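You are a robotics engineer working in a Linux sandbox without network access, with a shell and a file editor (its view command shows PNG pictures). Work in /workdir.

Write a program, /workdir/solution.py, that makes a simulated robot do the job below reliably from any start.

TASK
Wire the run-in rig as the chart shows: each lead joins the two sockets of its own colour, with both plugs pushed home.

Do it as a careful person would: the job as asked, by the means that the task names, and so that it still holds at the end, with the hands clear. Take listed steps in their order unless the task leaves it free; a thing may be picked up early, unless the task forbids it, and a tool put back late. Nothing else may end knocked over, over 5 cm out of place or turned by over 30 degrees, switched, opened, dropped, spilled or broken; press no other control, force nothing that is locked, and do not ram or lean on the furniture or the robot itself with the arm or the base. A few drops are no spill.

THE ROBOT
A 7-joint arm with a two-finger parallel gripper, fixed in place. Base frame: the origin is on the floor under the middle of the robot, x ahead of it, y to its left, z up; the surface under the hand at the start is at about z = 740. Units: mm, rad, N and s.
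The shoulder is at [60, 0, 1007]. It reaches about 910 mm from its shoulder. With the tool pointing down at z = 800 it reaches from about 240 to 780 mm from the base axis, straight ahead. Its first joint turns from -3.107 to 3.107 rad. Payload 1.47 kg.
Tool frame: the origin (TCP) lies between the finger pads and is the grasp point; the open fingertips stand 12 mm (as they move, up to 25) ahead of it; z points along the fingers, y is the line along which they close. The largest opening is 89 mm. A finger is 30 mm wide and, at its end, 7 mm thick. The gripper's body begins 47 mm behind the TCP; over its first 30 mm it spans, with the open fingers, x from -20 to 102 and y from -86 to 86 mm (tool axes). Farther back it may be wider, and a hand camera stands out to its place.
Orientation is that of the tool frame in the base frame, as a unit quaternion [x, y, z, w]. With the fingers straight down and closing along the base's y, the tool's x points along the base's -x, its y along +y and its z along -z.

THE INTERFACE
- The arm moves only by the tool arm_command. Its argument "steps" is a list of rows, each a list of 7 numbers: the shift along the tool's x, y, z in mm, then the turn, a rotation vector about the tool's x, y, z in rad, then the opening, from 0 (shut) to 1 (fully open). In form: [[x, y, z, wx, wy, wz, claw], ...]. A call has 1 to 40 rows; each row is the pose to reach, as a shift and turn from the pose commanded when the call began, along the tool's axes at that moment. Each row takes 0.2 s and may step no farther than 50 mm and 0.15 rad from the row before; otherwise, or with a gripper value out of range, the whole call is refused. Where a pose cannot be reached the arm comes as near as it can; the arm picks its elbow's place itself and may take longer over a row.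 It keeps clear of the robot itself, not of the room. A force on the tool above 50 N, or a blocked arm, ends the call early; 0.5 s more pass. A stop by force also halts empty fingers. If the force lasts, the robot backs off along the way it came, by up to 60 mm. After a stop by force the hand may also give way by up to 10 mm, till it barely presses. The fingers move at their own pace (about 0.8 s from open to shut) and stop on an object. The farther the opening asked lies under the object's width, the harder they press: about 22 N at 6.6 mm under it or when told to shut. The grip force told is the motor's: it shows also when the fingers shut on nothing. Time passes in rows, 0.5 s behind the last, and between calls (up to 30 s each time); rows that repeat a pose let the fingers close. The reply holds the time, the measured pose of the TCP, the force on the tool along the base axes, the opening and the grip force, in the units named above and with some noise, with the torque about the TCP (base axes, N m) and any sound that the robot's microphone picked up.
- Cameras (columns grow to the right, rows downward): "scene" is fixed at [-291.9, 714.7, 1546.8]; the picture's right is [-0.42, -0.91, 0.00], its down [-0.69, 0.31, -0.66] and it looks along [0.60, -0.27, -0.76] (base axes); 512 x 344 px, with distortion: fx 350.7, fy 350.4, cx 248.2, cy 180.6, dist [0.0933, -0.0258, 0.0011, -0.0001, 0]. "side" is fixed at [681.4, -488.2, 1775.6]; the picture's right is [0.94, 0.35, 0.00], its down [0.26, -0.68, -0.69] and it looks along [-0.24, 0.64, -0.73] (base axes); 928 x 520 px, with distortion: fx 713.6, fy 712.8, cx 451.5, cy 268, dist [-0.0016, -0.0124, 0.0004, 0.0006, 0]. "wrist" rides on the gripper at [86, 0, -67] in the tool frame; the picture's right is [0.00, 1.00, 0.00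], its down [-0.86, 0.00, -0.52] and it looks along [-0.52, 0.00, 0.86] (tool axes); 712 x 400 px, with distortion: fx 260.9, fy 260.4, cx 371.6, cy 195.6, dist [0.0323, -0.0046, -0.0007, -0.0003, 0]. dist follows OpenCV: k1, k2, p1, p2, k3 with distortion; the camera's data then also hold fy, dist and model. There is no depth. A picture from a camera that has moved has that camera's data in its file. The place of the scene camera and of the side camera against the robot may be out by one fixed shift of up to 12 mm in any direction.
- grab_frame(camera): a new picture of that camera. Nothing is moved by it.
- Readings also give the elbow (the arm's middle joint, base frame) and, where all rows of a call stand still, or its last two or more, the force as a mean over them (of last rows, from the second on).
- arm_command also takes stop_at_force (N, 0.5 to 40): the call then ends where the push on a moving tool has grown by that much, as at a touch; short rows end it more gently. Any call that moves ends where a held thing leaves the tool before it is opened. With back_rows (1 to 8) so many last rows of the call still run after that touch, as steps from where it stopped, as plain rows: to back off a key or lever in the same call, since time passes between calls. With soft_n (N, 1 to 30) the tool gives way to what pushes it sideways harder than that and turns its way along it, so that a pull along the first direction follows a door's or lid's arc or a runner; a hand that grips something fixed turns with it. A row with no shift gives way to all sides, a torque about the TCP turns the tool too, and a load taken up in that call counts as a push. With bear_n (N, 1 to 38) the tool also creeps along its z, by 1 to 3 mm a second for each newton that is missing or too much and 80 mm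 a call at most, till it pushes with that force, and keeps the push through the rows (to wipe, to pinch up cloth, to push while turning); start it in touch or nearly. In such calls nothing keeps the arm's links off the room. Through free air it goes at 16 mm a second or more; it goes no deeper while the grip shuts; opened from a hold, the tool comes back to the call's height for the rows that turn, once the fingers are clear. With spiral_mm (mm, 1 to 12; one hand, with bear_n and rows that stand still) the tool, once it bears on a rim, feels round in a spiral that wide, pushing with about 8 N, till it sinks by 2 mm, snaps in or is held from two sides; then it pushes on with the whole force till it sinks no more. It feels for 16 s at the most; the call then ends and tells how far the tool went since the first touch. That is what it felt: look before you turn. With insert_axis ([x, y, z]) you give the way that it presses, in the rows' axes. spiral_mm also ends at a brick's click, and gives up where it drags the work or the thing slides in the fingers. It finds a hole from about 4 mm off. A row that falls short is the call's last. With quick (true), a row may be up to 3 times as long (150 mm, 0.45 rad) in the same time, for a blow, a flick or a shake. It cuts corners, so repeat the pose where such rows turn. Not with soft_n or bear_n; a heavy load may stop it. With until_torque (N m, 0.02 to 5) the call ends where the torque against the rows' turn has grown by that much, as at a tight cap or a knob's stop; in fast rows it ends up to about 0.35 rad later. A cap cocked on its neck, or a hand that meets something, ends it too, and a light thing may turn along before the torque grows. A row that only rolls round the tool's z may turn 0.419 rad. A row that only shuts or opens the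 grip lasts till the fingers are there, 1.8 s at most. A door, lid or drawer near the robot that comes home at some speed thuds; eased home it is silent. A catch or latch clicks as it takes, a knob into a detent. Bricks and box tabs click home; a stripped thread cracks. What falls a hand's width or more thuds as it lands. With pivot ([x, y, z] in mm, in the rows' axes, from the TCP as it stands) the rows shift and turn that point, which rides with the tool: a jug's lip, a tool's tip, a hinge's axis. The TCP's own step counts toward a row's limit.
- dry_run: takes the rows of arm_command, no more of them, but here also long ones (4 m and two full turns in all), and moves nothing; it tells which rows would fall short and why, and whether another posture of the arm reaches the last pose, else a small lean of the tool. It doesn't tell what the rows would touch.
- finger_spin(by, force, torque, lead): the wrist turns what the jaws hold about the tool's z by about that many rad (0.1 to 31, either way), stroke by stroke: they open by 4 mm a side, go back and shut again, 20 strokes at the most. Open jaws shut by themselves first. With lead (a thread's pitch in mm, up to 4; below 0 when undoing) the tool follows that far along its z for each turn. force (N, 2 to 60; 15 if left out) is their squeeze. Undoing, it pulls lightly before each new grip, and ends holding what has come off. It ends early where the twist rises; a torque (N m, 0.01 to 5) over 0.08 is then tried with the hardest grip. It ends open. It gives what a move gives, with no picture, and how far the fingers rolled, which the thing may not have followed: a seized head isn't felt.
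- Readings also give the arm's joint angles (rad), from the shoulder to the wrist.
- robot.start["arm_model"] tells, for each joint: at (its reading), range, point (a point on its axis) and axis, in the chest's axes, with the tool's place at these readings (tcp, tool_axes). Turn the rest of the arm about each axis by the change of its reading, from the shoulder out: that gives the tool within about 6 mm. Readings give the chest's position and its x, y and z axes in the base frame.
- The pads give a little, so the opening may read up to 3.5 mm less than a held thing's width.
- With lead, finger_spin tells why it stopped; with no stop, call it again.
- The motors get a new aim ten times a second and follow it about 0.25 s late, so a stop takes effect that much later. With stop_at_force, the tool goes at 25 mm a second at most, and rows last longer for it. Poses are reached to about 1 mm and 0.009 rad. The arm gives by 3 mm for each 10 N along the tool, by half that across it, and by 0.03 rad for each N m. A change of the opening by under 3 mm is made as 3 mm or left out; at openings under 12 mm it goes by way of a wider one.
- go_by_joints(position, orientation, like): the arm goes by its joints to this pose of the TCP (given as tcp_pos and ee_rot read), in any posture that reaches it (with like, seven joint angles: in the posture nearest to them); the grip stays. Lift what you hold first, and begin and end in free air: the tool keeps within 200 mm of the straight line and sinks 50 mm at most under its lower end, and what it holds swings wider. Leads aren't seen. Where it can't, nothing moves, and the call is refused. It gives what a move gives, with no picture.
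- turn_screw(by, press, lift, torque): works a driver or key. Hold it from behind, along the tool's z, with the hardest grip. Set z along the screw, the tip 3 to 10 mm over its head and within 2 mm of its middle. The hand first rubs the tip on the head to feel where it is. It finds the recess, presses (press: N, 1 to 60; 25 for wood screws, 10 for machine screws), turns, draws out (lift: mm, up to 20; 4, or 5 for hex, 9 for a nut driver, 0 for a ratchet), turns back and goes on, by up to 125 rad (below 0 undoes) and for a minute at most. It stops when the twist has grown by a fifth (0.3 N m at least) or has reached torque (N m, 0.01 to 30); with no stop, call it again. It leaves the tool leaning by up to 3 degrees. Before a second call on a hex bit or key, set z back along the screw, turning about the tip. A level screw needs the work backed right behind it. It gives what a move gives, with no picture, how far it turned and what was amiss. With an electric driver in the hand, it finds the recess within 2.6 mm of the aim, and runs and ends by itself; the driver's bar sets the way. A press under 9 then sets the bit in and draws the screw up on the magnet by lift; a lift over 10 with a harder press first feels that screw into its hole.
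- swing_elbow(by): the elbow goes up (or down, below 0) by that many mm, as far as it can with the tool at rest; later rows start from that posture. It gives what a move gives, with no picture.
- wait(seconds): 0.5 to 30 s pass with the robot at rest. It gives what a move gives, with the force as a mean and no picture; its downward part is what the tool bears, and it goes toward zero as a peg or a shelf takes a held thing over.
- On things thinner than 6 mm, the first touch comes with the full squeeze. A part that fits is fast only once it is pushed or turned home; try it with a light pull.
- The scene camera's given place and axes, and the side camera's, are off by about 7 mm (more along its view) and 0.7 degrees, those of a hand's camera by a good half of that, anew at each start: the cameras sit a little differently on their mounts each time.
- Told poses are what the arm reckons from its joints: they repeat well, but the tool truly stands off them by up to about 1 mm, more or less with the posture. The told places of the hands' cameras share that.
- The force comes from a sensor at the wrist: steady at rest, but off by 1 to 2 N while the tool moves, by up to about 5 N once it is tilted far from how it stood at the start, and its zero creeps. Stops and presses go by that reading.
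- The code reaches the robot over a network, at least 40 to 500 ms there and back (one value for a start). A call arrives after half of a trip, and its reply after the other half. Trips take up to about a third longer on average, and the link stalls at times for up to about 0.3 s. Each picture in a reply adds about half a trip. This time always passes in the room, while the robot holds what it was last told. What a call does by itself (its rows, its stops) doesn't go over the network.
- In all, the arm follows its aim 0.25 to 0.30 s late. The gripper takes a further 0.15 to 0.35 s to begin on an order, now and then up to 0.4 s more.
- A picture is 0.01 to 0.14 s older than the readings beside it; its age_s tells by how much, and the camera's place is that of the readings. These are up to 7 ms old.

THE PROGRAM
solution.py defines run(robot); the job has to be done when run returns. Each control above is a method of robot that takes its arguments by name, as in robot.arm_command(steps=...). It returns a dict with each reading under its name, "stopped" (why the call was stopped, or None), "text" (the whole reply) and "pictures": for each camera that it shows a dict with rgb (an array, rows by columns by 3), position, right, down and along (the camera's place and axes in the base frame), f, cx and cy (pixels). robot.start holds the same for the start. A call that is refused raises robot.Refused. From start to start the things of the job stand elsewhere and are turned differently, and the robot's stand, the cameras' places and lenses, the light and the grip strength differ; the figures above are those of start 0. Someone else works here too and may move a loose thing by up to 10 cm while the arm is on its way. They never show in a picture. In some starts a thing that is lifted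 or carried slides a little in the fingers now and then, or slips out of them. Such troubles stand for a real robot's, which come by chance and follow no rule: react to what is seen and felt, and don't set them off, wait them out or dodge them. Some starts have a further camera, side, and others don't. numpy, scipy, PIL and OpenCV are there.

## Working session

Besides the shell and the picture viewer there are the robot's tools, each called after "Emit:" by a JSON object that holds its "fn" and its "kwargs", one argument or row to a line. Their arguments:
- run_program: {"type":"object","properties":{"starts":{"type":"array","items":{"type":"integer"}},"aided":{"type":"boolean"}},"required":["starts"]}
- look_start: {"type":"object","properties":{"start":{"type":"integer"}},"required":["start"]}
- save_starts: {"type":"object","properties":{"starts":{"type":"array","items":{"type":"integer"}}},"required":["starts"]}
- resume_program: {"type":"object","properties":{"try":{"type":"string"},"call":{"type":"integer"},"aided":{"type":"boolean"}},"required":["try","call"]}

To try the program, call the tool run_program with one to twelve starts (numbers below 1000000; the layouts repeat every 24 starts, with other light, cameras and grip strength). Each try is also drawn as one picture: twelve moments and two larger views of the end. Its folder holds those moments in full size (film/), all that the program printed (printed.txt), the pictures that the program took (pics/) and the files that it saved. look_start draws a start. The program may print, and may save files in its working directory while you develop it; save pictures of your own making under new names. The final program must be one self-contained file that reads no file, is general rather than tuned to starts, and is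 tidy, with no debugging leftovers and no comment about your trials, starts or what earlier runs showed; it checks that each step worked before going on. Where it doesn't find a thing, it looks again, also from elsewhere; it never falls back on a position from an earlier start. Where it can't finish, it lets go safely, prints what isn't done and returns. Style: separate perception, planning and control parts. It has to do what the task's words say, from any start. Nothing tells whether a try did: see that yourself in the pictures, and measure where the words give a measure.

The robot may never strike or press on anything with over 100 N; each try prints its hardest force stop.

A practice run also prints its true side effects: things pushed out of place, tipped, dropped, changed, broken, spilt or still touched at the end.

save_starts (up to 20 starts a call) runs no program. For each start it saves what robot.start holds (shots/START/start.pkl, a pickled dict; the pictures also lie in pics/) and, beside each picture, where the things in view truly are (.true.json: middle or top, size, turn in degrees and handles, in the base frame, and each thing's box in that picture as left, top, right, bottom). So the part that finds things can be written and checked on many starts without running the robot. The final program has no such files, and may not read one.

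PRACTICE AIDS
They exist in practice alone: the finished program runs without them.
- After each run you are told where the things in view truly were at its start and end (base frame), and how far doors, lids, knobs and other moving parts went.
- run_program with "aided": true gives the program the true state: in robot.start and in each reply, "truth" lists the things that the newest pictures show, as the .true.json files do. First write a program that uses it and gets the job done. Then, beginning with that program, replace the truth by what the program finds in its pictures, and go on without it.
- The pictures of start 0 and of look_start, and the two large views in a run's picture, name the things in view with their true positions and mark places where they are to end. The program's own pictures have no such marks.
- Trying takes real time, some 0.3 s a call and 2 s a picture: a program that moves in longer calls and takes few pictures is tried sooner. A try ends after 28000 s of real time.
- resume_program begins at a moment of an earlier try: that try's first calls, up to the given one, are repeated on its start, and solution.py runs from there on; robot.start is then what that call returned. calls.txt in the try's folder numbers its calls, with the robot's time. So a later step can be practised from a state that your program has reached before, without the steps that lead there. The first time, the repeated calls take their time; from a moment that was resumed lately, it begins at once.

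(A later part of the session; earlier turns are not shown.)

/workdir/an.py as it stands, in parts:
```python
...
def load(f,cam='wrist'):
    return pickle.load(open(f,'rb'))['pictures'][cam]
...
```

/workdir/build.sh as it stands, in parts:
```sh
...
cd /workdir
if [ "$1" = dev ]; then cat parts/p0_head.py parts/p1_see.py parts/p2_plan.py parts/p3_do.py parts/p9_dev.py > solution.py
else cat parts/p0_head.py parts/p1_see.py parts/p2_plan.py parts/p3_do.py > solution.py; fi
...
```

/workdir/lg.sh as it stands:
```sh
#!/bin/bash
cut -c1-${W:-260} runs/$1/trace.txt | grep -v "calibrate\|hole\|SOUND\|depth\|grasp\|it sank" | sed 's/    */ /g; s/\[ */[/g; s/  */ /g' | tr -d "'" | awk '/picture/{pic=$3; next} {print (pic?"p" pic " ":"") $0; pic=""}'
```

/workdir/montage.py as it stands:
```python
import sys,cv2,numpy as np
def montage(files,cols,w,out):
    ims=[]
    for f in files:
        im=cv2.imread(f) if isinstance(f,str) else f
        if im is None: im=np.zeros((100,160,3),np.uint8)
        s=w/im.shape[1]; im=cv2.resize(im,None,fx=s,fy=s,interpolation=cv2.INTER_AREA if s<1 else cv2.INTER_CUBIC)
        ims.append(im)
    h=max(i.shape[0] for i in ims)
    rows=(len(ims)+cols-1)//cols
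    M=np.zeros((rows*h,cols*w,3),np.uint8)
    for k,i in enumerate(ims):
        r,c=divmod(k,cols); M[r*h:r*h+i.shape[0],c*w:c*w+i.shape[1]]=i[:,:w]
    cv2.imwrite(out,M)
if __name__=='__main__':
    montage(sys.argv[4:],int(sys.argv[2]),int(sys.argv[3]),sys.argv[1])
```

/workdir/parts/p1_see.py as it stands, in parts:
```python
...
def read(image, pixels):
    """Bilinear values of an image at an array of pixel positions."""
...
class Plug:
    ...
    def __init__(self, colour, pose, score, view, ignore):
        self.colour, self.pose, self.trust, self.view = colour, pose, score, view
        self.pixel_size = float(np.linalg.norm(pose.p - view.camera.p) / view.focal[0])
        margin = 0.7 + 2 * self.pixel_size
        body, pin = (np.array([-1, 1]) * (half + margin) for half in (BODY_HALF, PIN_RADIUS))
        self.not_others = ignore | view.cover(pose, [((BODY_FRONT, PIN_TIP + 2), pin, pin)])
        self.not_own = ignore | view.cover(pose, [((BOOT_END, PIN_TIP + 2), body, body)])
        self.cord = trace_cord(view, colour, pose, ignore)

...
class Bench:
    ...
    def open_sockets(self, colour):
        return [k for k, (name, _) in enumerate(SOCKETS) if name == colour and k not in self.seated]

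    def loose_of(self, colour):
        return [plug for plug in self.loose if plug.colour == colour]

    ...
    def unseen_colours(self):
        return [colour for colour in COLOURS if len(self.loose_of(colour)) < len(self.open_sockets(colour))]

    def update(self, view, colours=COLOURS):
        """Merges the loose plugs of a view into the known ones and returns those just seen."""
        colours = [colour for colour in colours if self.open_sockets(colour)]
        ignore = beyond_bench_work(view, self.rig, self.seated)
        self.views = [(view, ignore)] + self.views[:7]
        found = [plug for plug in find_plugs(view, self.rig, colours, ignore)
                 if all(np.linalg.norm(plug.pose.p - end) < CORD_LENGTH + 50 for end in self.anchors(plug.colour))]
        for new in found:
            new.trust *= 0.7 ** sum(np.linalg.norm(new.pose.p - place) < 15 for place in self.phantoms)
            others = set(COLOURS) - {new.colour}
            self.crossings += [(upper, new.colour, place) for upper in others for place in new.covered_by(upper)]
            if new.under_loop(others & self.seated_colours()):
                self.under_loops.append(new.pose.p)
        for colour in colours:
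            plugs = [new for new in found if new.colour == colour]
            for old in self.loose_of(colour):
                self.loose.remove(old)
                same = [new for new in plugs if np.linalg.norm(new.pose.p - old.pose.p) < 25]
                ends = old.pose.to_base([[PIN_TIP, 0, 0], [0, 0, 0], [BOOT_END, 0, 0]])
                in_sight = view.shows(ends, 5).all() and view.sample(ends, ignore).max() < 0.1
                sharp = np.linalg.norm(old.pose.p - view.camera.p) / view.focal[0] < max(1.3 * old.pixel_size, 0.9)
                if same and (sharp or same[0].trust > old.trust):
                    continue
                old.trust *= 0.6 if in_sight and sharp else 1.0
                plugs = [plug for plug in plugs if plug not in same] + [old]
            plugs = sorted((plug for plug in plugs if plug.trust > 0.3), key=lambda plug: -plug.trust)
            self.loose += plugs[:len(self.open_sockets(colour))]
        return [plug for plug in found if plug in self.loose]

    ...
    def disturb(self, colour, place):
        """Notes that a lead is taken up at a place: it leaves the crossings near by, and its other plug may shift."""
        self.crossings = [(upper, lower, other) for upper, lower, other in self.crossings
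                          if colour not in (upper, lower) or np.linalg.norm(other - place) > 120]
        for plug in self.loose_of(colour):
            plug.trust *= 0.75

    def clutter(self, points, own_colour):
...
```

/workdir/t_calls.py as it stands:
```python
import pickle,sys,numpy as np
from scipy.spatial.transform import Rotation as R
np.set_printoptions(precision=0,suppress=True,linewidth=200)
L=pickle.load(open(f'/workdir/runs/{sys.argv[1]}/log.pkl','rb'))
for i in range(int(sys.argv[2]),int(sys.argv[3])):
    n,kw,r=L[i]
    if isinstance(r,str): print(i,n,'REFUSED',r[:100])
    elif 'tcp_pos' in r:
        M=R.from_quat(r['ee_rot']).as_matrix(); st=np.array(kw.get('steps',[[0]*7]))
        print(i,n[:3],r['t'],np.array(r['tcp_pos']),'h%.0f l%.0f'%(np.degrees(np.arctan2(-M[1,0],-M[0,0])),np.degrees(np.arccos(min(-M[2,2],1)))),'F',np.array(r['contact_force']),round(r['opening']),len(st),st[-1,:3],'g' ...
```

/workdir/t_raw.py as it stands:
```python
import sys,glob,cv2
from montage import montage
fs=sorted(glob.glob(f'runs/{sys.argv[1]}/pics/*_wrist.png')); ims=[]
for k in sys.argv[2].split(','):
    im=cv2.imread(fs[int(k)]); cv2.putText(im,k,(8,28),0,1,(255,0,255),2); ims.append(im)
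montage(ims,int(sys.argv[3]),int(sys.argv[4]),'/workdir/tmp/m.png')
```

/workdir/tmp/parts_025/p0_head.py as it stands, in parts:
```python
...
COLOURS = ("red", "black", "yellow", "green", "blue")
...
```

View /workdir/tmp/m.png

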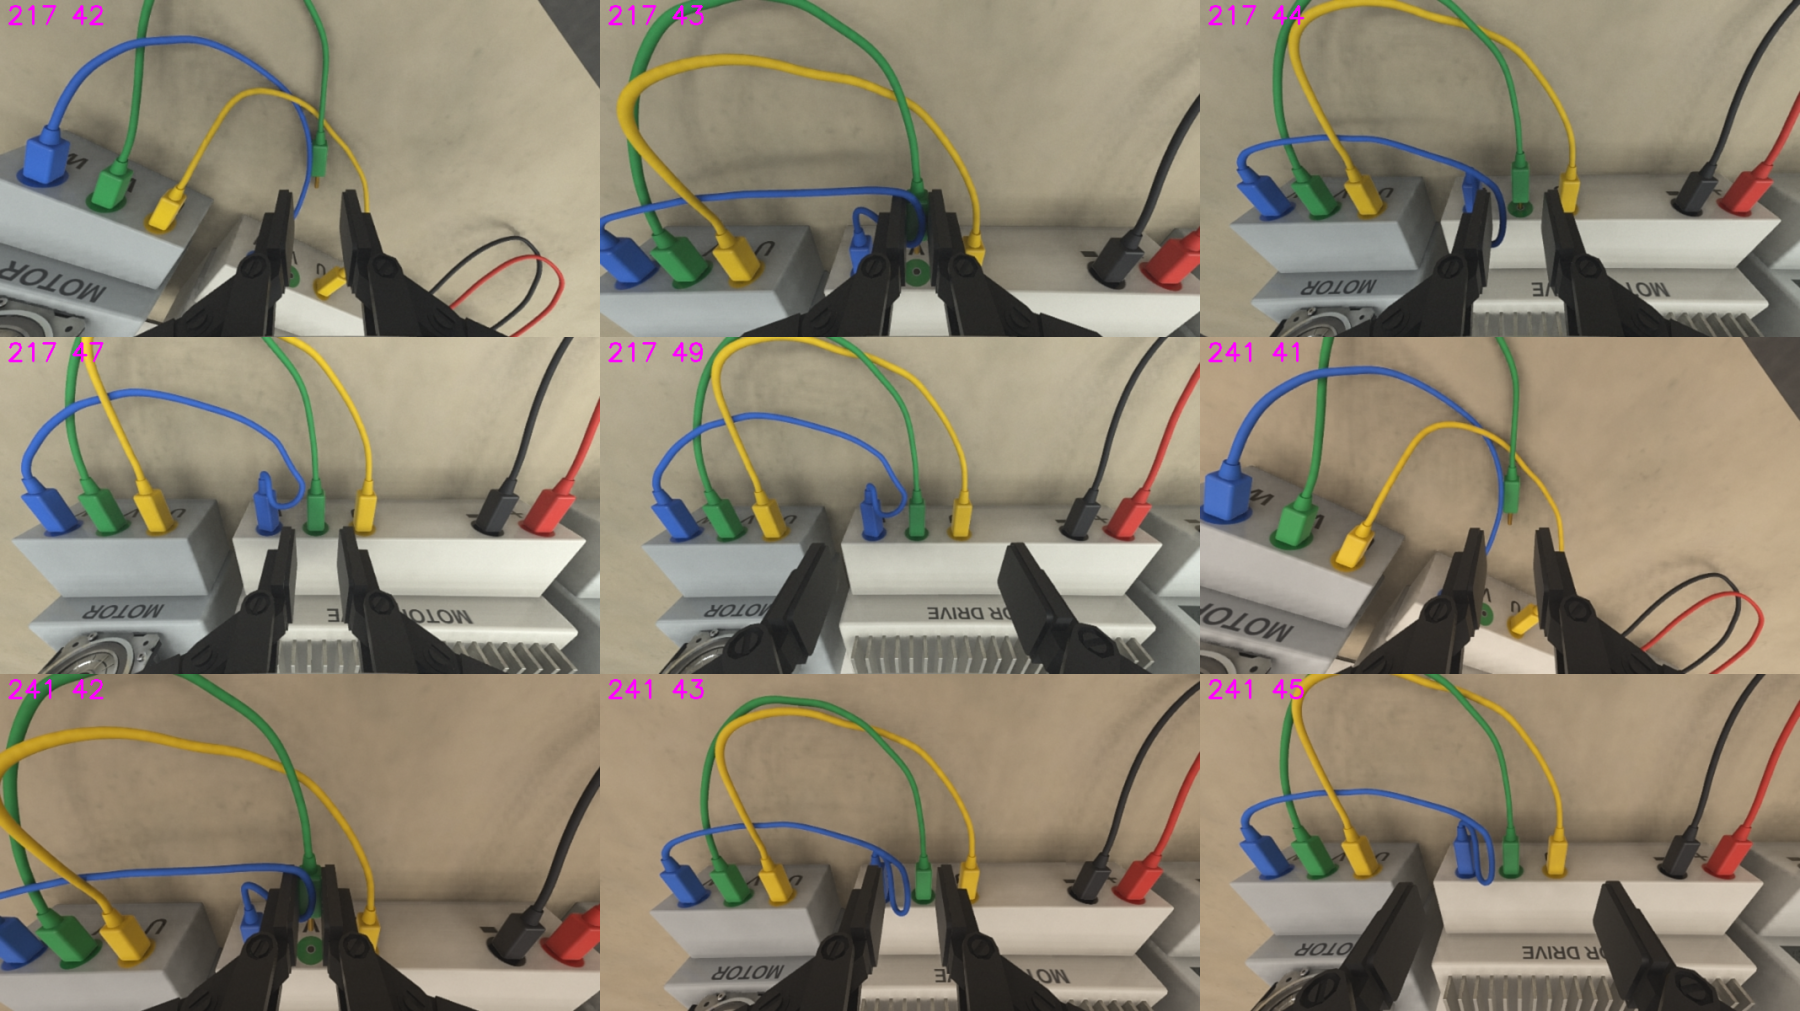

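```bash
cd /workdir && W=330 ./lg.sh 026_start217 | sed -n 1,75p; W=200 ./lg.sh 026_start145 | grep MOVE
```

```text
p6  42.5 loose *red [-197.4 288.2 6.5] h46 0.97 | *red [-127.8 187.7 6.5] h47 0.91 | *bla [-106.1 245.9 6.5] h12 0.91 | *bla [-85.8 132.4 6.5] h12 0.78 | *yel [-98.3 -21.1 6.5] h-26 0.98 | *yel [-48.4 83.7 6.5] h-25 0.98 | *gre [-167.2 -100.5 6.5] h6 0.97 | *gre [-179.7 14.7 6.5] h6 0.97 | *blu [-77.
 42.5 loose *red [-127.4 188.9 6.8] h46 0.99 | *bla [-85.6 133.6 6.8] h11 0.97 | *bla [-105.3 247. 6.6] h11 0.97 | *yel [-47.7 83.9 6.6] h-26 0.99 ; kept 6
 42.5 loose *red [-127.8 188.5 7.1] h47 0.99 | *bla [-85.5 132.9 6.9] h11 0.99 | *bla [-106.3 246.2 7.2] h11 0.92 | *yel [-48.3 83.5 6.6] h-25 0.99 | *yel [-98.2 -21.7 6.5] h-26 0.74 | *gre [-167.4 -99.2 7.5] h9 0.96 | *gre [-179.7 16.1 7.8] h7 0.90 | *blu [-77.2 -397.4 6.6] h-31 0.98 ; kept 2
 42.5 loose *bla [-85.7 132.7 6.5] h11 0.96 | *yel [-98. -20.9 6.9] h-25 0.99 | *yel [-48.6 83.7 6.9] h-25 0.98 | *blu [-16.4 -295.9 6.5] h-31 0.82 ; kept 6
 42.5 loose *yel [-98.1 -21.4 7.7] h-25 0.98 | *yel [-48.4 83.3 7.1] h-27 0.97 | *blu [-16.3 -296.7 6.4] h-30 0.98 ; kept 7
 42.5 loose *gre [-167.4 -100.2 6.9] h7 0.98 | *blu [-77.3 -395.4 6.6] h-32 0.79 | *blu [-16.5 -296. 6.6] h-31 0.72 ; kept 7
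 42.5 MOVE (green, [-167.4 -100.2 6.9] h7, 0.98, 8) [gre>yel, red>bla]
 42.5 pick (body, set 8, 26.0, 1.5, lean 0, direct, , 0.0 0.0 0.5, [-0. 2.9])
 84.8 by joints [0.407, -0.037, 0.288, 2.117, 0.01, 1.058, 2.922]
p7  87.3 loose *gre [-167.2 -100. 6.7] h6 0.98 | *gre [-180.2 15.2 6.8] h6 0.98 ; kept 8
 87.3 pick (body, set 8, 26.0, 5.3, lean 0, direct, , 1.0 1.0 1.0, [-0. 2.9])
 100.4 shut 12.7 True force 28.0
p8  112.3 pin [-0. -0. -0.3] pitch -0.4
p9  124.4 loose *blu [-17.1 -296.2 6.9] h-31 0.99 | *blu [-77.7 -394.9 7. ] h-30 0.98 ; kept 7
 124.4 gap 8 0.3
 124.4 MOVE (blue, [-17.1 -296.2 6.9] h-31, 0.99, 6) [red>bla]
 124.4 pick (body, set 8, 26.0, 1.5, lean 22, direct, , 0.2 2.2 2.2, [-0.4 3. ])
p10  136.6 loose *blu [-17.6 -295.8 7.1] h-31 0.99 | *blu [-78. -394.9 6.9] h-31 0.98 ; kept 7
 136.6 pick (body, set 8, 26.0, 1.5, lean 22, direct, , 0.0 1.9 2.0, [-0.4 3. ])
 150.1 shut 12.7 True force 28.0
p11  165.9 pin [0. -0. 0.] pitch -0.0
p12  178.3 loose ; kept 8
 178.3 gap 6 -0.1
 178.3 MOVE (blue, [-78. -394.9 6.9] h-31, 0.74, 9) [red>bla]
 178.3 pick (body, set 8, 26.0, 1.5, lean 0, direct, , 0.0 0.0 0.0, [-0.2 3. ])
p13  193.1 loose *blu [-99.9 -313.7 7.5] h-61 0.99 ; kept 7
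 193.1 SETBACK a blue plug is not where it was seen
 193.1 MOVE (blue, [-99.9 -313.7 7.5] h-61, 0.99, 9) [red>bla]
 193.1 pick (body, set 8, 26.0, 1.5, lean 0, direct, , 0.0 0.0 1.0, [-0. -2.5])
 208.9 by joints [0.171, 0.386, 0.216, 1.58, -0.082, 1.183, -2.461]
p14  211.4 loose *blu [-99.6 -313.5 7. ] h-61 0.99 ; kept 7
 211.4 pick (body, set 8, 26.0, 1.5, lean 0, direct, , 0.0 0.0 0.5, [-0. -2.5])
 224.4 shut 12.7 True force 27.9
p15  233.7 pin [0.4 -0. 0.5] pitch 0.4
p16  246.2 loose ; kept 7
 246.2 gap 9 0.2
 246.2 MOVE (yellow, [-98.1 -21.4 7.7] h-25, 0.98, 7) [red>bla]
 246.2 pick (body, set 8, 26.0, 1.5, lean 0, direct, , 0.0 0.0 0.2, [-0. -2.6])
p17  255.9 loose *yel [-98.2 -21.3 6.8] h-26 0.99 | *yel [-49. 83.4 7.1] h-25 0.99 ; kept 5
 255.9 pick (body, set 8, 26.0, 1.5, lean 0, direct, , 0.0 0.0 0.2, [-0. -2.6])
 269.6 shut 12.7 True force 27.6
p18  281.9 pin [0.1 -0. 0.1] pitch 0.0
p19  294.2 loose ; kept 6
 294.2 gap 7 0.0
 294.2 MOVE (yellow, [-49. 83.4 7.1] h-25, 0.74, 4) [red>bla]
 294.2 pick (body, set 8, 26.0, 1.5, lean 0, direct, , 0.0 0.0 0.0, [-0. -2.4])
p20  306.9 loose *yel [-55.5 55.9 6.9] h41 0.98 ; kept 5
 306.9 pick (body, set 8, 26.0, 1.5, lean 0, direct, , 0.0 0.0 1.1, [-0. 2.6])
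 323.5 by joints [1.3, 0.274, -0.347, 1.745, 0.103, 1.141, 2.564]
p21  326.0 loose *yel [-54.8 56.4 6.7] h43 0.99 ; kept 5
 326.0 pick (body, set 8, 26.0, 1.5, lean 0, direct, , 0.0 0.0 0.1, [-0. 2.6])
 338.9 shut 12.7 True force 28.0
p22  348.4 pin [-0.4 0. 0.1] pitch 0.4
p23  360.8 loose *bla [-85.9 131.2 6.8] h11 0.63 ; kept 4
 360.8 gap 4 0.1
 360.8 MOVE (green, [-180.2 15.2 6.8] h6, 0.73, 5) [red>bla]
 360.8 pick (body, set 8, 26.0, 5.3, lean 0, direct, , 1.0 1.0 1.2, [-0.5 3. ])
 373.9 REFUSED go_by_joints it found no way there; nothing moved
 380.3 by joints [-0.297, 1.377, 1.979, 2.019, -1.208, 1.841, -0.08]
p24  386.1 loose *gre [-98.2 -87.4 6.5] h36 0.98 ; kept 4
 386.1 SETBACK a green plug is not where it was seen
 386.1 MOVE (black, [-85.9 131.2 6.8] h11, 0.63, 3) [red>bla]
 386.1 pick (body, set 8, 26.0, 1.5, lean 0, direct, , 0.0 0.0 0.5, [0. -3.])
 398.1 by joints [0.74, 0.361, 0.463, 1.648, -0.171, 1.169, -2.887]
p25  400.6 loose *bla [-105.8 246.6 6.9] h11 0.95 | *bla [-85.3 132.9 7.3] h12 0.89 ; kept 3
 400.6 pick (body, set 8, 26.0, 1.5, lean 0, direct, , 0.0 0.0 0.0, [0. -3.])
 414.0 shut 12.7 True force 27.5
p26  422.2 pin [-0.2 0. 0.3] pitch 0.5
 432.2 SPIRAL
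p27  439.7 loose ; kept 4
 439.7 gap 3 0.6
 455.5 shut 12.7 True force 28.0
p28  467.5 gap 3 0.7
 467.5 MOVE (red, [-127.8 188.5 7.1] h47, 0.99, 2) []
 467.5 pick (body, set 8, 26.0, 1.5, lean 0, direct, , 0.0 0.0 0.4, [0.9 -3. ])
 40.9 MOVE (green, [-167.3 -100.2 6.8] h7, 0.98, 8) [gre>yel, red>bla]
 122.2 MOVE (yellow, [-98.2 -21.1 7.7] h-25, 0.98, 7) [red>bla]
 171.2 MOVE (yellow, [-48.2 84. 7.1] h-25, 0.74, 4) [red>bla]
 242.0 MOVE (green, [-88.3 -79.2 7.4] h34, 0.99, 5) [red>bla]
 286.2 MOVE (black, [-86. 131.5 6.9] h11, 0.67, 3) [red>bla]
 330.8 MOVE (red, [-127.5 188.7 6.9] h47, 0.99, 2) []
 377.8 MOVE (black, [-106.4 246.6 7. ] h11, 0.72, 1) []
 433.6 MOVE (red, [-197.8 289. 6.9] h45, 0.69, 0) []
 495.4 MOVE (red, [-158.8 262.6 6.7] h53, 0.99, 0) []
 551.7 MOVE (blue, [-16.4 -295.9 6.7] h-31, 0.98, 6) []
 604.1 MOVE (blue, [-77.7 -394. 7. ] h-31, 0.74, 9) []
 613.3 MOVE (blue, [-98.8 -312.9 7.4] h-61, 0.99, 9) []
 657.2 MOVE None []
```

```bash
cd /workdir && python3 t_raw.py 026_start217 1,9,13,16,19,22,23,24,25 3 600
```

```text
(no output)
```

View /workdir/tmp/m.png

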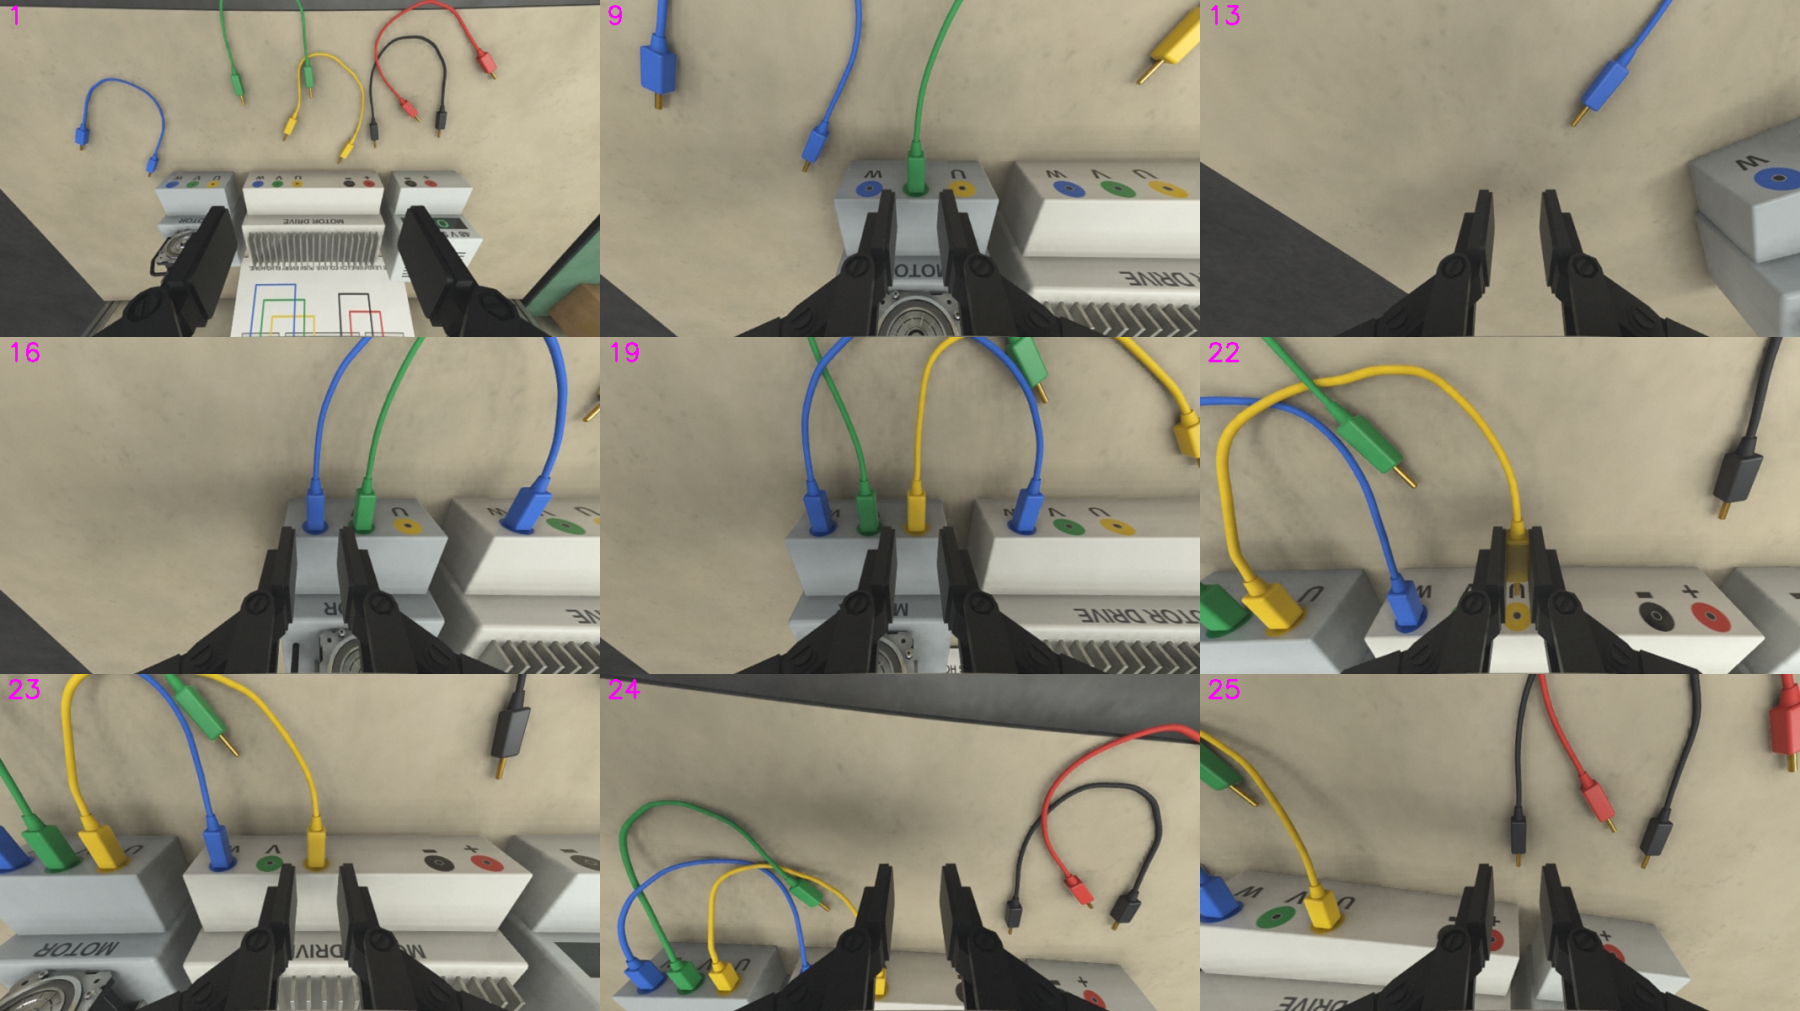

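```bash
cd /workdir && grep -n "picture 2[345] " runs/026_start217/trace.txt; python3 t_calls.py 026_start217 140 166 | cut -c1-200; grep -A1 REFUSED runs/02[0-6]*/trace.txt | cut -c1-200; python3 - <<'EOF'
import pickle,glob,numpy as np
for f in sorted(glob.glob('/workdir/runs/02[0-6]*/log.pkl')):
    L=pickle.load(open(f,'rb'))
    E=np.array([r['elbow'] for n,kw,r in L if isinstance(r,dict) and 'elbow' in r]); J=np.array([r['joint angles'] for n,kw,r in L if isinstance(r,dict) and 'joint angles' in r])
    print(f.split('/')[-2],E[np.argmin(E[:,2])],np.abs(J[:,2]).max().round(2))
EOF
```

```text
107: 360.8    picture 23 call 141
114: 386.1    picture 24 call 149
120: 400.6    picture 25 call 155
140 arm 360.8 [452. 468. 856.] h45 l0 F [ 0.  0. -0.] 24 2 [  0.  -0. -48.] g 8 J [1.2, 0.6, -0.4, 1.5, 0.3, 1.0, 3.0]  
142 arm 370.9 [452. 468. 955.] h45 l0 F [ 0.  0. -0.] 24 3 [   1.   -0. -100.] g 8 J [1.2, 0.6, -0.5, 1.4, 0.3, 1.3, 3.1]  
143 arm 372.8 [319. 368. 954.] h51 l0 F [ 0.  0. -0.] 27 5 [165.  24.   1.] g None J [2.7, 0.2, -1.8, 2.1, 0.3, 1.1, 3.0]  
144 arm 373.9 [319. 368. 955.] h51 l0 F [ 0.  0. -0.] 27 2 [-0.  0. -0.] g None J [2.7, 0.3, -1.8, 2.1, 0.3, 1.1, 3.0]  
145 go_by_joints REFUSED it found no way there; nothing moved
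146 go_ 380.3 [319. 368. 956.] h-71 l0 F [ 0.  0. -0.] 27 1 [0 0 0] g None J [-0.3, 1.4, 2.0, 2.0, -1.2, 1.8, -0.1]  
147 arm 384.6 [319. 368. 955.] h51 l0 F [0. 0. 0.] 27 18 [0. 0. 0.] g None J [-0.2, 1.6, 2.1, 2.0, -1.3, 2.0, -2.2]  
148 arm 386.1 [318. 365. 841.] h51 l0 F [ 0.  1. -0.] 27 4 [  4.  -0. 114.] g None J [-0.3, 1.7, 1.9, 2.2, -1.5, 1.9, -2.2]  
150 arm 393.7 [318. 365. 955.] h51 l0 F [ 0.  0. -1.] 27 3 [   0.    0. -114.] g 8 J [-0.2, 1.6, 2.1, 2.0, -1.3, 2.0, -2.2]  
151 arm 394.8 [320. 368. 955.] h51 l0 F [ 0.  0. -0.] 27 2 [-3.  0. -0.] g None J [-0.2, 1.6, 2.1, 2.0, -1.3, 2.0, -2.2]  
152 go_ 398.1 [301. 512. 956.] h57 l0 F [ 0.  1. -0.] 27 1 [0 0 0] g None J [0.7, 0.4, 0.5, 1.6, -0.2, 1.2, -2.9]  
153 arm 399.2 [302. 513. 955.] h57 l0 F [ 0.  0. -0.] 27 2 [-1. -0.  0.] g None J [0.7, 0.4, 0.5, 1.6, -0.2, 1.2, -2.9]  
154 arm 400.6 [302. 513. 836.] h57 l0 F [0. 0. 0.] 27 4 [ -0.  -0. 118.] g None J [0.8, 0.5, 0.4, 1.8, -0.3, 0.9, -2.8]  
156 arm 403.4 [302. 515. 817.] h57 l0 F [ 0.  1. -0.] 27 2 [-1.  1. 20.] g None J [0.8, 0.5, 0.4, 1.8, -0.3, 0.9, -2.8]  
157 arm 406.2 [302. 515. 767.] h57 l0 F [0. 0. 0.] 27 8 [ 0.  0. 50.] g 5 J [0.8, 0.6, 0.4, 1.8, -0.3, 0.8, -2.8]  
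158 arm 407.5 [302. 514. 767.] h57 l0 F [0. 0. 0.] 19 1 [0. 0. 0.] g None J [0.8, 0.6, 0.4, 1.8, -0.3, 0.8, -2.8]  
159 arm 408.9 [302. 514. 767.] h57 l0 F [ 0.  0. -0.] 16 1 [0. 0. 0.] g None J [0.8, 0.6, 0.4, 1.8, -0.3, 0.8, -2.8]  
160 arm 410.3 [302. 515. 767.] h57 l0 F [0. 0. 0.] 13 1 [0. 0. 0.] g None J [0.8, 0.6, 0.4, 1.8, -0.3, 0.8, -2.8]  
161 arm 412.1 [302. 515. 767.] h57 l0 F [0. 0. 0.] 13 1 [0. 0. 0.] g None J [0.8, 0.6, 0.4, 1.8, -0.3, 0.8, -2.8]  
162 arm 414.0 [302. 515. 767.] h57 l0 F [ 0.  0. -0.] 13 4 [0. 0. 0.] g None J [0.8, 0.6, 0.4, 1.8, -0.3, 0.8, -2.8]  
163 arm 418.0 [298. 512. 840.] h57 l0 F [ 0.  0. -0.] 13 5 [  4.   1. -73.] g 7 J [0.8, 0.5, 0.4, 1.8, -0.3, 0.9, -2.8]  
164 arm 422.2 [354. 507. 806.] h45 l0 F [ 0.  0. -0.] 13 3 [-26. -49.  34.] g 7 J [0.7, 0.6, 0.4, 1.7, -0.3, 0.9, -2.7]  
runs/020_start107/trace.txt: 386.5 REFUSED go_by_joints it found no way there; nothing moved
runs/020_start107/trace.txt- 386.5 SETBACK could not get over a plug
--
runs/020_start98/trace.txt: 305.0 REFUSED go_by_joints it found no way there; nothing moved
runs/020_start98/trace.txt- 305.0 SETBACK could not get over a plug
--
runs/021_start121/trace.txt: 437.7 REFUSED go_by_joints it found no way there; nothing moved
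runs/021_start121/trace.txt- 443.9    by joints [-0.293, 1.384, 1.977, 2.021, -1.211, 1.841, -0.082]
--
runs/021_start122/trace.txt: 303.0 REFUSED go_by_joints it found no way there; nothing moved
runs/021_start122/trace.txt- 308.9    by joints [-0.466, 1.206, 1.929, 2.086, -1.079, 1.681, -0.133]
--
runs/021_start131/trace.txt: 143.3 REFUSED go_by_joints it found no way there; nothing moved
runs/021_start131/trace.txt- 149.0    by joints [-0.346, 1.326, 1.967, 2.066, -1.161, 1.784, -0.091]
--
runs/025_start169/trace.txt: 371.4 REFUSED go_by_joints it found no way there; nothing moved
runs/025_start169/trace.txt- 377.1    by joints [-0.288, 1.384, 1.981, 2.018, -1.213, 1.848, -0.079]
--
runs/025_start193/trace.txt: 371.0 REFUSED go_by_joints it found no way there; nothing moved
runs/025_start193/trace.txt- 376.4    by joints [-0.305, 1.374, 1.976, 2.023, -1.203, 1.836, -0.086]
--
runs/025_start777001/trace.txt: 362.4 REFUSED go_by_joints it found no way there; nothing moved
runs/025_start777001/trace.txt- 368.9    by joints [-0.297, 1.375, 1.979, 2.018, -1.206, 1.841, -0.08]
--
runs/026_start217/trace.txt: 373.9 REFUSED go_by_joints it found no way there; nothing moved
runs/026_start217/trace.txt- 380.3    by joints [-0.297, 1.377, 1.979, 2.019, -1.208, 1.841, -0.08]
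--
runs/026_start241/trace.txt: 372.1 REFUSED go_by_joints it found no way there; nothing moved
runs/026_start241/trace.txt- 378.6    by joints [-0.29, 1.388, 1.984, 2.019, -1.216, 1.852, -0.082]
--
runs/026_start78/trace.txt: 552.0 REFUSED go_by_joints it found no way there; nothing moved
runs/026_start78/trace.txt- 559.1    by joints [-0.469, 1.422, 1.998, 2.018, -1.236, 1.881, -0.075]
020_start100 [ 317.1 -100.9 1117. ] 1.73
020_start101 [  22.9  294.8 1018.1] 1.91
020_start103 [ 320.1 -102.1 1108.9] 1.7
020_start104 [  98.2  272.9 1119.9] 1.57
020_start106 [  96.   286.  1083.1] 1.62
020_start107 [ 322.1 -140.8 1018.9] 2.1
020_start97 [ 218.   230.1 1109.9] 1.58
020_start98 [ 350.9    7.1 1067.1] 1.95
021_start102 [ 348.1   16.9 1078.2] 1.51
021_start105 [ 227.9  229.  1096. ] 1.95
021_start121 [352.7 -40.  973.1] 2.08
021_start122 [ 350.1  -68.9 1013. ] 2.03
021_start127 [ 320.  -104.  1108.9] 1.7
021_start131 [344.9 -80.9 976.2] 2.11
021_start96 [ 123.1  280.  1084.2] 1.61
021_start99 [ 330.2  -59.  1117. ] 1.79
025_start145 [ 216.1  231.1 1111. ] 1.74
025_start169 [353.2 -39.1 972.9] 2.09
025_start193 [353.1 -43.  975.1] 2.08
025_start777001 [352.9 -39.9 972.8] 2.09
026_start145 [ 216.9  232.2 1107. ] 1.73
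026_start201 [ 228.  228. 1098.] 1.93
026_start217 [353.1 -39.  973. ] 2.09
026_start224 [ 235.9  217.1 1109. ] 1.58
026_start241 [353.  -38.8 973. ] 2.09
026_start57 [ 231.   221.9 1109. ] 1.92
026_start777001 [ 215.1  233.  1107.9] 1.59
026_start78 [ 338.1 -101.9  982.2] 2.1
```

```bash
cd /workdir && cp -r parts tmp/parts_026 && python3 - <<'EOF'
p='parts/p1_see.py'; s=open(p).read()
def rep(old,new):
    global s
    assert s.count(old)==1,old; s=s.replace(old,new)
rep('''        self.colour, self.pose, self.trust, self.view = colour, pose, score, view
''','''        self.colour, self.pose, self.trust, self.view, self.disturbed = colour, pose, score, view, False
''')
rep('''        return [colour for colour in COLOURS if len(self.loose_of(colour)) < len(self.open_sockets(colour))]
''','''        """The colours with a loose plug that has not been seen at all, or not since its lead was moved."""
        return [colour for colour in COLOURS
                if sum(not plug.disturbed for plug in self.loose_of(colour)) < len(self.open_sockets(colour))]
''')
rep('''                if same and (sharp or same[0].trust > old.trust):
''','''                if same and (sharp or old.disturbed or same[0].trust > old.trust):
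''')
rep('''            plug.trust *= 0.75
''','''            plug.trust, plug.disturbed = 0.75 * plug.trust, True
''')
open(p,'w').write(s)
EOF
./build.sh dev
```

```text
1821 solution.py
```

Emit:
{"fn": "run_program", "kwargs": {
  "starts": [217,241,265,224,264,266,267,268],
  "aided": true
}}

```text
start 217: the program ran to its end; ended at 724 s after 313 calls; force stops 0; side effects: none; picture: runs/027_start217/film.png
truly, at the start (base frame, mm): red lead middle [175.0, 447.0, 744.0]; red plug middle [116.0, 553.0, 746.0], turned 1.0 degrees; red plug middle [236.0, 531.0, 746.0], turned 2.0 degrees; black lead middle [206.0, 475.0, 743.0]; black plug middle [211.0, 588.0, 746.0], turned -34.0 degrees; black plug middle [306.0, 522.0, 746.0], turned -33.0 degrees; yellow lead middle [307.0, 411.0, 743.0]; yellow plug middle [368.0, 513.0, 746.0], turned -70.0 degrees; yellow plug middle [407.0, 403.0, 746.0], turned -70.0 degrees; green lead middle [308.0, 260.0, 742.0]; green plug middle [323.0, 371.0, 747.0], turned -39.0 degrees; green plug middle [413.0, 299.0, 746.0], turned -39.0 degrees; blue lead middle [579.0, 188.0, 743.0]; blue plug middle [658.0, 267.0, 746.0], turned -76.0 degrees; blue plug middle [686.0, 154.0, 746.0], turned -76.0 degrees
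truly, at the end (base frame, mm): red lead middle [255.0, 542.0, 772.0]; red plug middle [281.0, 649.0, 786.0], turned -45.0 degrees; red plug middle [362.0, 568.0, 786.0], turned -45.0 degrees; black lead middle [282.0, 516.0, 770.0]; black plug middle [307.0, 623.0, 786.0], turned -45.0 degrees; black plug middle [389.0, 542.0, 786.0], turned -45.0 degrees; yellow lead middle [461.0, 345.0, 775.0]; yellow plug middle [458.0, 472.0, 786.0], turned -45.0 degrees; yellow plug middle [570.0, 361.0, 786.0], turned -45.0 degrees; green lead middle [477.0, 327.0, 770.0]; green plug middle [484.0, 446.0, 786.0], turned -45.0 degrees; green plug middle [596.0, 335.0, 786.0], turned -45.0 degrees; blue lead middle [503.0, 301.0, 772.0]; blue plug middle [510.0, 420.0, 786.0], turned -45.0 degrees; blue plug middle [622.0, 309.0, 786.0], turned -45.0 degrees
Trying again: missed a green plug
All ten plugs are home.

start 241: the program ran to its end; ended at 703 s after 295 calls; force stops 0; side effects: none; picture: runs/027_start241/film.png
truly, at the start (base frame, mm): red lead middle [175.0, 447.0, 744.0]; red plug middle [116.0, 553.0, 746.0], turned 1.0 degrees; red plug middle [236.0, 531.0, 746.0], turned 2.0 degrees; black lead middle [206.0, 475.0, 743.0]; black plug middle [211.0, 588.0, 746.0], turned -34.0 degrees; black plug middle [306.0, 522.0, 746.0], turned -33.0 degrees; yellow lead middle [307.0, 411.0, 743.0]; yellow plug middle [368.0, 513.0, 746.0], turned -70.0 degrees; yellow plug middle [407.0, 403.0, 746.0], turned -70.0 degrees; green lead middle [308.0, 260.0, 742.0]; green plug middle [323.0, 371.0, 747.0], turned -39.0 degrees; green plug middle [413.0, 299.0, 746.0], turned -39.0 degrees; blue lead middle [579.0, 188.0, 743.0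]; blue plug middle [658.0, 267.0, 746.0], turned -76.0 degrees; blue plug middle [686.0, 154.0, 746.0], turned -76.0 degrees
truly, at the end (base frame, mm): red lead middle [255.0, 542.0, 772.0]; red plug middle [281.0, 649.0, 786.0], turned -45.0 degrees; red plug middle [362.0, 568.0, 786.0], turned -45.0 degrees; black lead middle [282.0, 516.0, 770.0]; black plug middle [307.0, 623.0, 786.0], turned -45.0 degrees; black plug middle [389.0, 542.0, 786.0], turned -45.0 degrees; yellow lead middle [461.0, 346.0, 775.0]; yellow plug middle [458.0, 473.0, 786.0], turned -45.0 degrees; yellow plug middle [570.0, 361.0, 786.0], turned -45.0 degrees; green lead middle [477.0, 327.0, 769.0]; green plug middle [484.0, 446.0, 786.0], turned -45.0 degrees; green plug middle [596.0, 335.0, 786.0], turned -45.0 degrees; blue lead middle [503.0, 301.0, 772.0]; blue plug middle [510.0, 420.0, 786.0], turned -45.0 degrees; blue plug middle [622.0, 309.0, 786.0], turned -45.0 degrees
All ten plugs are home.

start 265: the program ran to its end; ended at 737 s after 317 calls; force stops 0; side effects: none; picture: runs/027_start265/film.png
truly, at the start (base frame, mm): red lead middle [175.0, 447.0, 744.0]; red plug middle [116.0, 553.0, 746.0], turned 1.0 degrees; red plug middle [236.0, 531.0, 746.0], turned 2.0 degrees; black lead middle [206.0, 475.0, 743.0]; black plug middle [211.0, 588.0, 746.0], turned -34.0 degrees; black plug middle [306.0, 522.0, 746.0], turned -33.0 degrees; yellow lead middle [307.0, 411.0, 743.0]; yellow plug middle [368.0, 513.0, 746.0], turned -70.0 degrees; yellow plug middle [407.0, 403.0, 746.0], turned -70.0 degrees; green lead middle [308.0, 260.0, 742.0]; green plug middle [323.0, 371.0, 747.0], turned -39.0 degrees; green plug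 middle [413.0, 299.0, 746.0], turned -39.0 degrees; blue lead middle [579.0, 188.0, 743.0]; blue plug middle [658.0, 267.0, 746.0], turned -76.0 degrees; blue plug middle [686.0, 154.0, 746.0], turned -76.0 degrees
truly, at the end (base frame, mm): red lead middle [255.0, 542.0, 772.0]; red plug middle [281.0, 649.0, 786.0], turned -45.0 degrees; red plug middle [363.0, 568.0, 786.0], turned -45.0 degrees; black lead middle [282.0, 516.0, 769.0]; black plug middle [307.0, 623.0, 786.0], turned -45.0 degrees; black plug middle [389.0, 542.0, 786.0], turned -45.0 degrees; yellow lead middle [461.0, 345.0, 776.0]; yellow plug middle [458.0, 473.0, 786.0], turned -45.0 degrees; yellow plug middle [570.0, 361.0, 786.0], turned -45.0 degrees; green lead middle [476.0, 326.0, 773.0]; green plug middle [484.0, 446.0, 786.0], turned -45.0 degrees; green plug middle [596.0, 335.0, 786.0], turned -45.0 degrees; blue lead middle [503.0, 301.0, 772.0]; blue plug middle [510.0, 420.0, 786.0], turned -45.0 degrees; blue plug middle [622.0, 309.0, 786.0], turned -45.0 degrees
Trying again: missed a green plug
Trying again: a plug slipped out of the fingers
All ten plugs are home.

start 224: the program ran to its end; ended at 991 s after 385 calls; force stops 0; side effects: none; picture: runs/027_start224/film.png
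truly, at the start (base frame, mm): red lead middle [89.0, 590.0, 743.0]; red plug middle [126.0, 695.0, 746.0], turned -50.0 degrees; red plug middle [200.0, 606.0, 746.0], turned -50.0 degrees; black lead middle [211.0, 431.0, 743.0]; black plug middle [254.0, 535.0, 746.0], turned -53.0 degrees; black plug middle [323.0, 442.0, 746.0], turned -53.0 degrees; yellow lead middle [355.0, 291.0, 743.0]; yellow plug middle [354.0, 402.0, 746.0], turned -28.0 degrees; yellow plug middle [456.0, 346.0, 746.0], turned -33.0 degrees; green lead middle [383.0, 275.0, 744.0]; green plug middle [400.0, 385.0, 746.0], turned -39.0 degrees; green plug middle [489.0, 311.0, 746.0], turned -41.0 degrees; blue lead middle [564.0, 173.0, 743.0]; blue plug middle [552.0, 284.0, 746.0], turned -25.0 degrees; blue plug middle [657.0, 235.0, 746.0], turned -25.0 degrees
truly, at the end (base frame, mm): red lead middle [290.0, 507.0, 772.0]; red plug middle [316.0, 614.0, 786.0], turned -45.0 degrees; red plug middle [398.0, 533.0, 786.0], turned -45.0 degrees; black lead middle [317.0, 481.0, 770.0]; black plug middle [343.0, 588.0, 786.0], turned -45.0 degrees; black plug middle [424.0, 506.0, 786.0], turned -45.0 degrees; yellow lead middle [491.0, 312.0, 773.0]; yellow plug middle [493.0, 437.0, 786.0], turned -44.0 degrees; yellow plug middle [605.0, 325.0, 786.0], turned -45.0 degrees; green lead middle [521.0, 302.0, 778.0]; green plug middle [519.0, 410.0, 786.0], turned -45.0 degrees; green plug middle [631.0, 299.0, 786.0], turned -45.0 degrees; blue lead middle [538.0, 268.0, 768.0]; blue plug middle [546.0, 385.0, 786.0], turned -45.0 degrees; blue plug middle [657.0, 273.0, 786.0], turned -45.0 degrees
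Trying again: missed a yellow plug
All ten plugs are home.

start 264: the program ran to its end; ended at 713 s after 297 calls; force stops 0; side effects: none; picture: runs/027_start264/film.png
truly, at the start (base frame, mm): red lead middle [74.0, 641.0, 743.0]; red plug middle [58.0, 751.0, 746.0], turned -23.0 degrees; red plug middle [165.0, 706.0, 746.0], turned -23.0 degrees; black lead middle [121.0, 495.0, 743.0]; black plug middle [211.0, 562.0, 746.0], turned -84.0 degrees; black plug middle [223.0, 447.0, 747.0], turned -85.0 degrees; yellow lead middle [212.0, 413.0, 743.0]; yellow plug middle [262.0, 513.0, 746.0], turned -58.0 degrees; yellow plug middle [324.0, 415.0, 746.0], turned -58.0 degrees; green lead middle [324.0, 295.0, 743.0]; green plug middle [365.0, 400.0, 746.0], turned -53.0 degrees; green plug middle [435.0, 307.0, 746.0], turned -53.0 degrees; blue lead middle [553.0, 83.0, 743.0]; blue plug middle [585.0, 190.0, 746.0], turned -48.0 degrees; blue plug middle [663.0, 104.0, 746.0], turned -48.0 degrees
truly, at the end (base frame, mm): red lead middle [220.0, 507.0, 772.0]; red plug middle [246.0, 614.0, 786.0], turned -45.0 degrees; red plug middle [327.0, 533.0, 786.0], turned -45.0 degrees; black lead middle [246.0, 481.0, 770.0]; black plug middle [272.0, 588.0, 786.0], turned -45.0 degrees; black plug middle [353.0, 506.0, 786.0], turned -45.0 degrees; yellow lead middle [414.0, 317.0, 774.0]; yellow plug middle [423.0, 437.0, 786.0], turned -45.0 degrees; yellow plug middle [534.0, 326.0, 786.0], turned -45.0 degrees; green lead middle [441.0, 292.0, 770.0]; green plug middle [449.0, 411.0, 786.0], turned -45.0 degrees; green plug middle [561.0, 299.0, 786.0], turned -45.0 degrees; blue lead middle [467.0, 265.0, 772.0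]; blue plug middle [475.0, 385.0, 786.0], turned -45.0 degrees; blue plug middle [587.0, 273.0, 786.0], turned -45.0 degrees
All ten plugs are home.

start 266: the program ran to its end; ended at 764 s after 294 calls; force stops 0; side effects: none; picture: runs/027_start266/film.png
truly, at the start (base frame, mm): red lead middle [233.0, 336.0, 743.0]; red plug middle [267.0, 442.0, 746.0], turned -49.0 degrees; red plug middle [344.0, 355.0, 746.0], turned -49.0 degrees; black lead middle [327.0, 185.0, 744.0]; black plug middle [338.0, 296.0, 746.0], turned -34.0 degrees; black plug middle [430.0, 228.0, 746.0], turned -37.0 degrees; yellow lead middle [393.0, 180.0, 743.0]; yellow plug middle [420.0, 289.0, 746.0], turned -44.0 degrees; yellow plug middle [502.0, 207.0, 746.0], turned -45.0 degrees; green lead middle [445.0, 53.0, 743.0]; green plug middle [509.0, 144.0, 746.0], turned -67.0 degrees; green plug middle [556.0, 38.0, 746.0], turned -67.0 degrees; blue lead middle [748.0, -46.0, 743.0]; blue plug middle [758.0, 65.0, 746.0], turned -36.0 degrees; blue plug middle [852.0, -3.0, 746.0], turned -36.0 degrees
truly, at the end (base frame, mm): red lead middle [326.0, 331.0, 773.0]; red plug middle [352.0, 437.0, 786.0], turned -45.0 degrees; red plug middle [433.0, 356.0, 786.0], turned -45.0 degrees; black lead middle [350.0, 320.0, 770.0]; black plug middle [459.0, 330.0, 786.0], turned -45.0 degrees; black plug middle [378.0, 411.0, 786.0], turned -45.0 degrees; yellow lead middle [520.0, 141.0, 772.0]; yellow plug middle [529.0, 260.0, 786.0], turned -45.0 degrees; yellow plug middle [641.0, 149.0, 786.0], turned -45.0 degrees; green lead middle [548.0, 115.0, 769.0]; green plug middle [555.0, 234.0, 786.0], turned -45.0 degrees; green plug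 middle [667.0, 123.0, 786.0], turned -45.0 degrees; blue lead middle [573.0, 87.0, 777.0]; blue plug middle [581.0, 208.0, 786.0], turned -45.0 degrees; blue plug middle [693.0, 96.0, 786.0], turned -45.0 degrees
All ten plugs are home.

start 267: the program ran to its end; ended at 718 s after 294 calls; force stops 0; side effects: none; picture: runs/027_start267/film.png
truly, at the start (base frame, mm): red lead middle [66.0, 434.0, 742.0]; red plug middle [88.0, 543.0, 746.0], turned -43.0 degrees; red plug middle [174.0, 464.0, 747.0], turned -42.0 degrees; black lead middle [160.0, 475.0, 743.0]; black plug middle [182.0, 584.0, 746.0], turned -42.0 degrees; black plug middle [267.0, 506.0, 746.0], turned -42.0 degrees; yellow lead middle [276.0, 386.0, 743.0]; yellow plug middle [319.0, 488.0, 746.0], turned -54.0 degrees; yellow plug middle [387.0, 394.0, 746.0], turned -54.0 degrees; green lead middle [352.0, 226.0, 743.0]; green plug middle [391.0, 331.0, 746.0], turned -52.0 degrees; green plug middle [463.0, 239.0, 746.0], turned -52.0 degrees; blue lead middle [447.0, 119.0, 743.0]; blue plug middle [508.0, 213.0, 746.0], turned -64.0 degrees; blue plug middle [559.0, 108.0, 746.0], turned -64.0 degrees
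truly, at the end (base frame, mm): red lead middle [220.0, 507.0, 773.0]; red plug middle [246.0, 614.0, 786.0], turned -45.0 degrees; red plug middle [327.0, 532.0, 786.0], turned -45.0 degrees; black lead middle [246.0, 481.0, 771.0]; black plug middle [272.0, 588.0, 786.0], turned -45.0 degrees; black plug middle [353.0, 506.0, 786.0], turned -45.0 degrees; yellow lead middle [415.0, 317.0, 772.0]; yellow plug middle [423.0, 437.0, 786.0], turned -45.0 degrees; yellow plug middle [534.0, 325.0, 786.0], turned -45.0 degrees; green lead middle [441.0, 292.0, 770.0]; green plug middle [449.0, 411.0, 786.0], turned -45.0 degrees; green plug middle [561.0, 299.0, 786.0], turned -45.0 degrees; blue lead middle [467.0, 265.0, 774.0]; blue plug middle [475.0, 385.0, 786.0], turned -45.0 degrees; blue plug middle [587.0, 273.0, 786.0], turned -45.0 degrees
All ten plugs are home.

start 268: the program ran to its end; ended at 814 s after 346 calls; force stops 0; side effects: none; picture: runs/027_start268/film.png
truly, at the start (base frame, mm): red lead middle [207.0, 352.0, 743.0]; red plug middle [255.0, 453.0, 746.0], turned -57.0 degrees; red plug middle [320.0, 352.0, 747.0], turned -60.0 degrees; black lead middle [349.0, 331.0, 743.0]; black plug middle [329.0, 441.0, 746.0], turned -21.0 degrees; black plug middle [437.0, 399.0, 746.0], turned -21.0 degrees; yellow lead middle [539.0, 183.0, 743.0]; yellow plug middle [548.0, 279.0, 746.0], turned -28.0 degrees; yellow plug middle [651.0, 225.0, 746.0], turned -28.0 degrees; green lead middle [541.0, 24.0, 743.0]; green plug middle [531.0, 136.0, 746.0], turned -26.0 degrees; green plug middle [635.0, 85.0, 746.0], turned -26.0 degrees; blue lead middle [743.0, 15.0, 743.0]; blue plug middle [809.0, 105.0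, 746.0], turned -68.0 degrees; blue plug middle [853.0, -2.0, 746.0], turned -68.0 degrees
truly, at the end (base frame, mm): red lead middle [361.0, 365.0, 771.0]; red plug middle [387.0, 472.0, 786.0], turned -45.0 degrees; red plug middle [469.0, 391.0, 786.0], turned -45.0 degrees; black lead middle [388.0, 339.0, 770.0]; black plug middle [413.0, 446.0, 786.0], turned -45.0 degrees; black plug middle [495.0, 365.0, 786.0], turned -45.0 degrees; yellow lead middle [549.0, 190.0, 771.0]; yellow plug middle [564.0, 296.0, 786.0], turned -45.0 degrees; yellow plug middle [676.0, 184.0, 786.0], turned -45.0 degrees; green lead middle [582.0, 150.0, 772.0]; green plug middle [590.0, 270.0, 786.0], turned -45.0 degrees; green plug middle [702.0, 158.0, 786.0], turned -45.0 degrees; blue lead middle [608.0, 123.0, 773.0]; blue plug middle [617.0, 243.0, 786.0], turned -45.0 degrees; blue plug middle [728.0, 132.0, 786.0], turned -45.0 degrees
Trying again: a plug slipped out of the fingers
All ten plugs are home.
```

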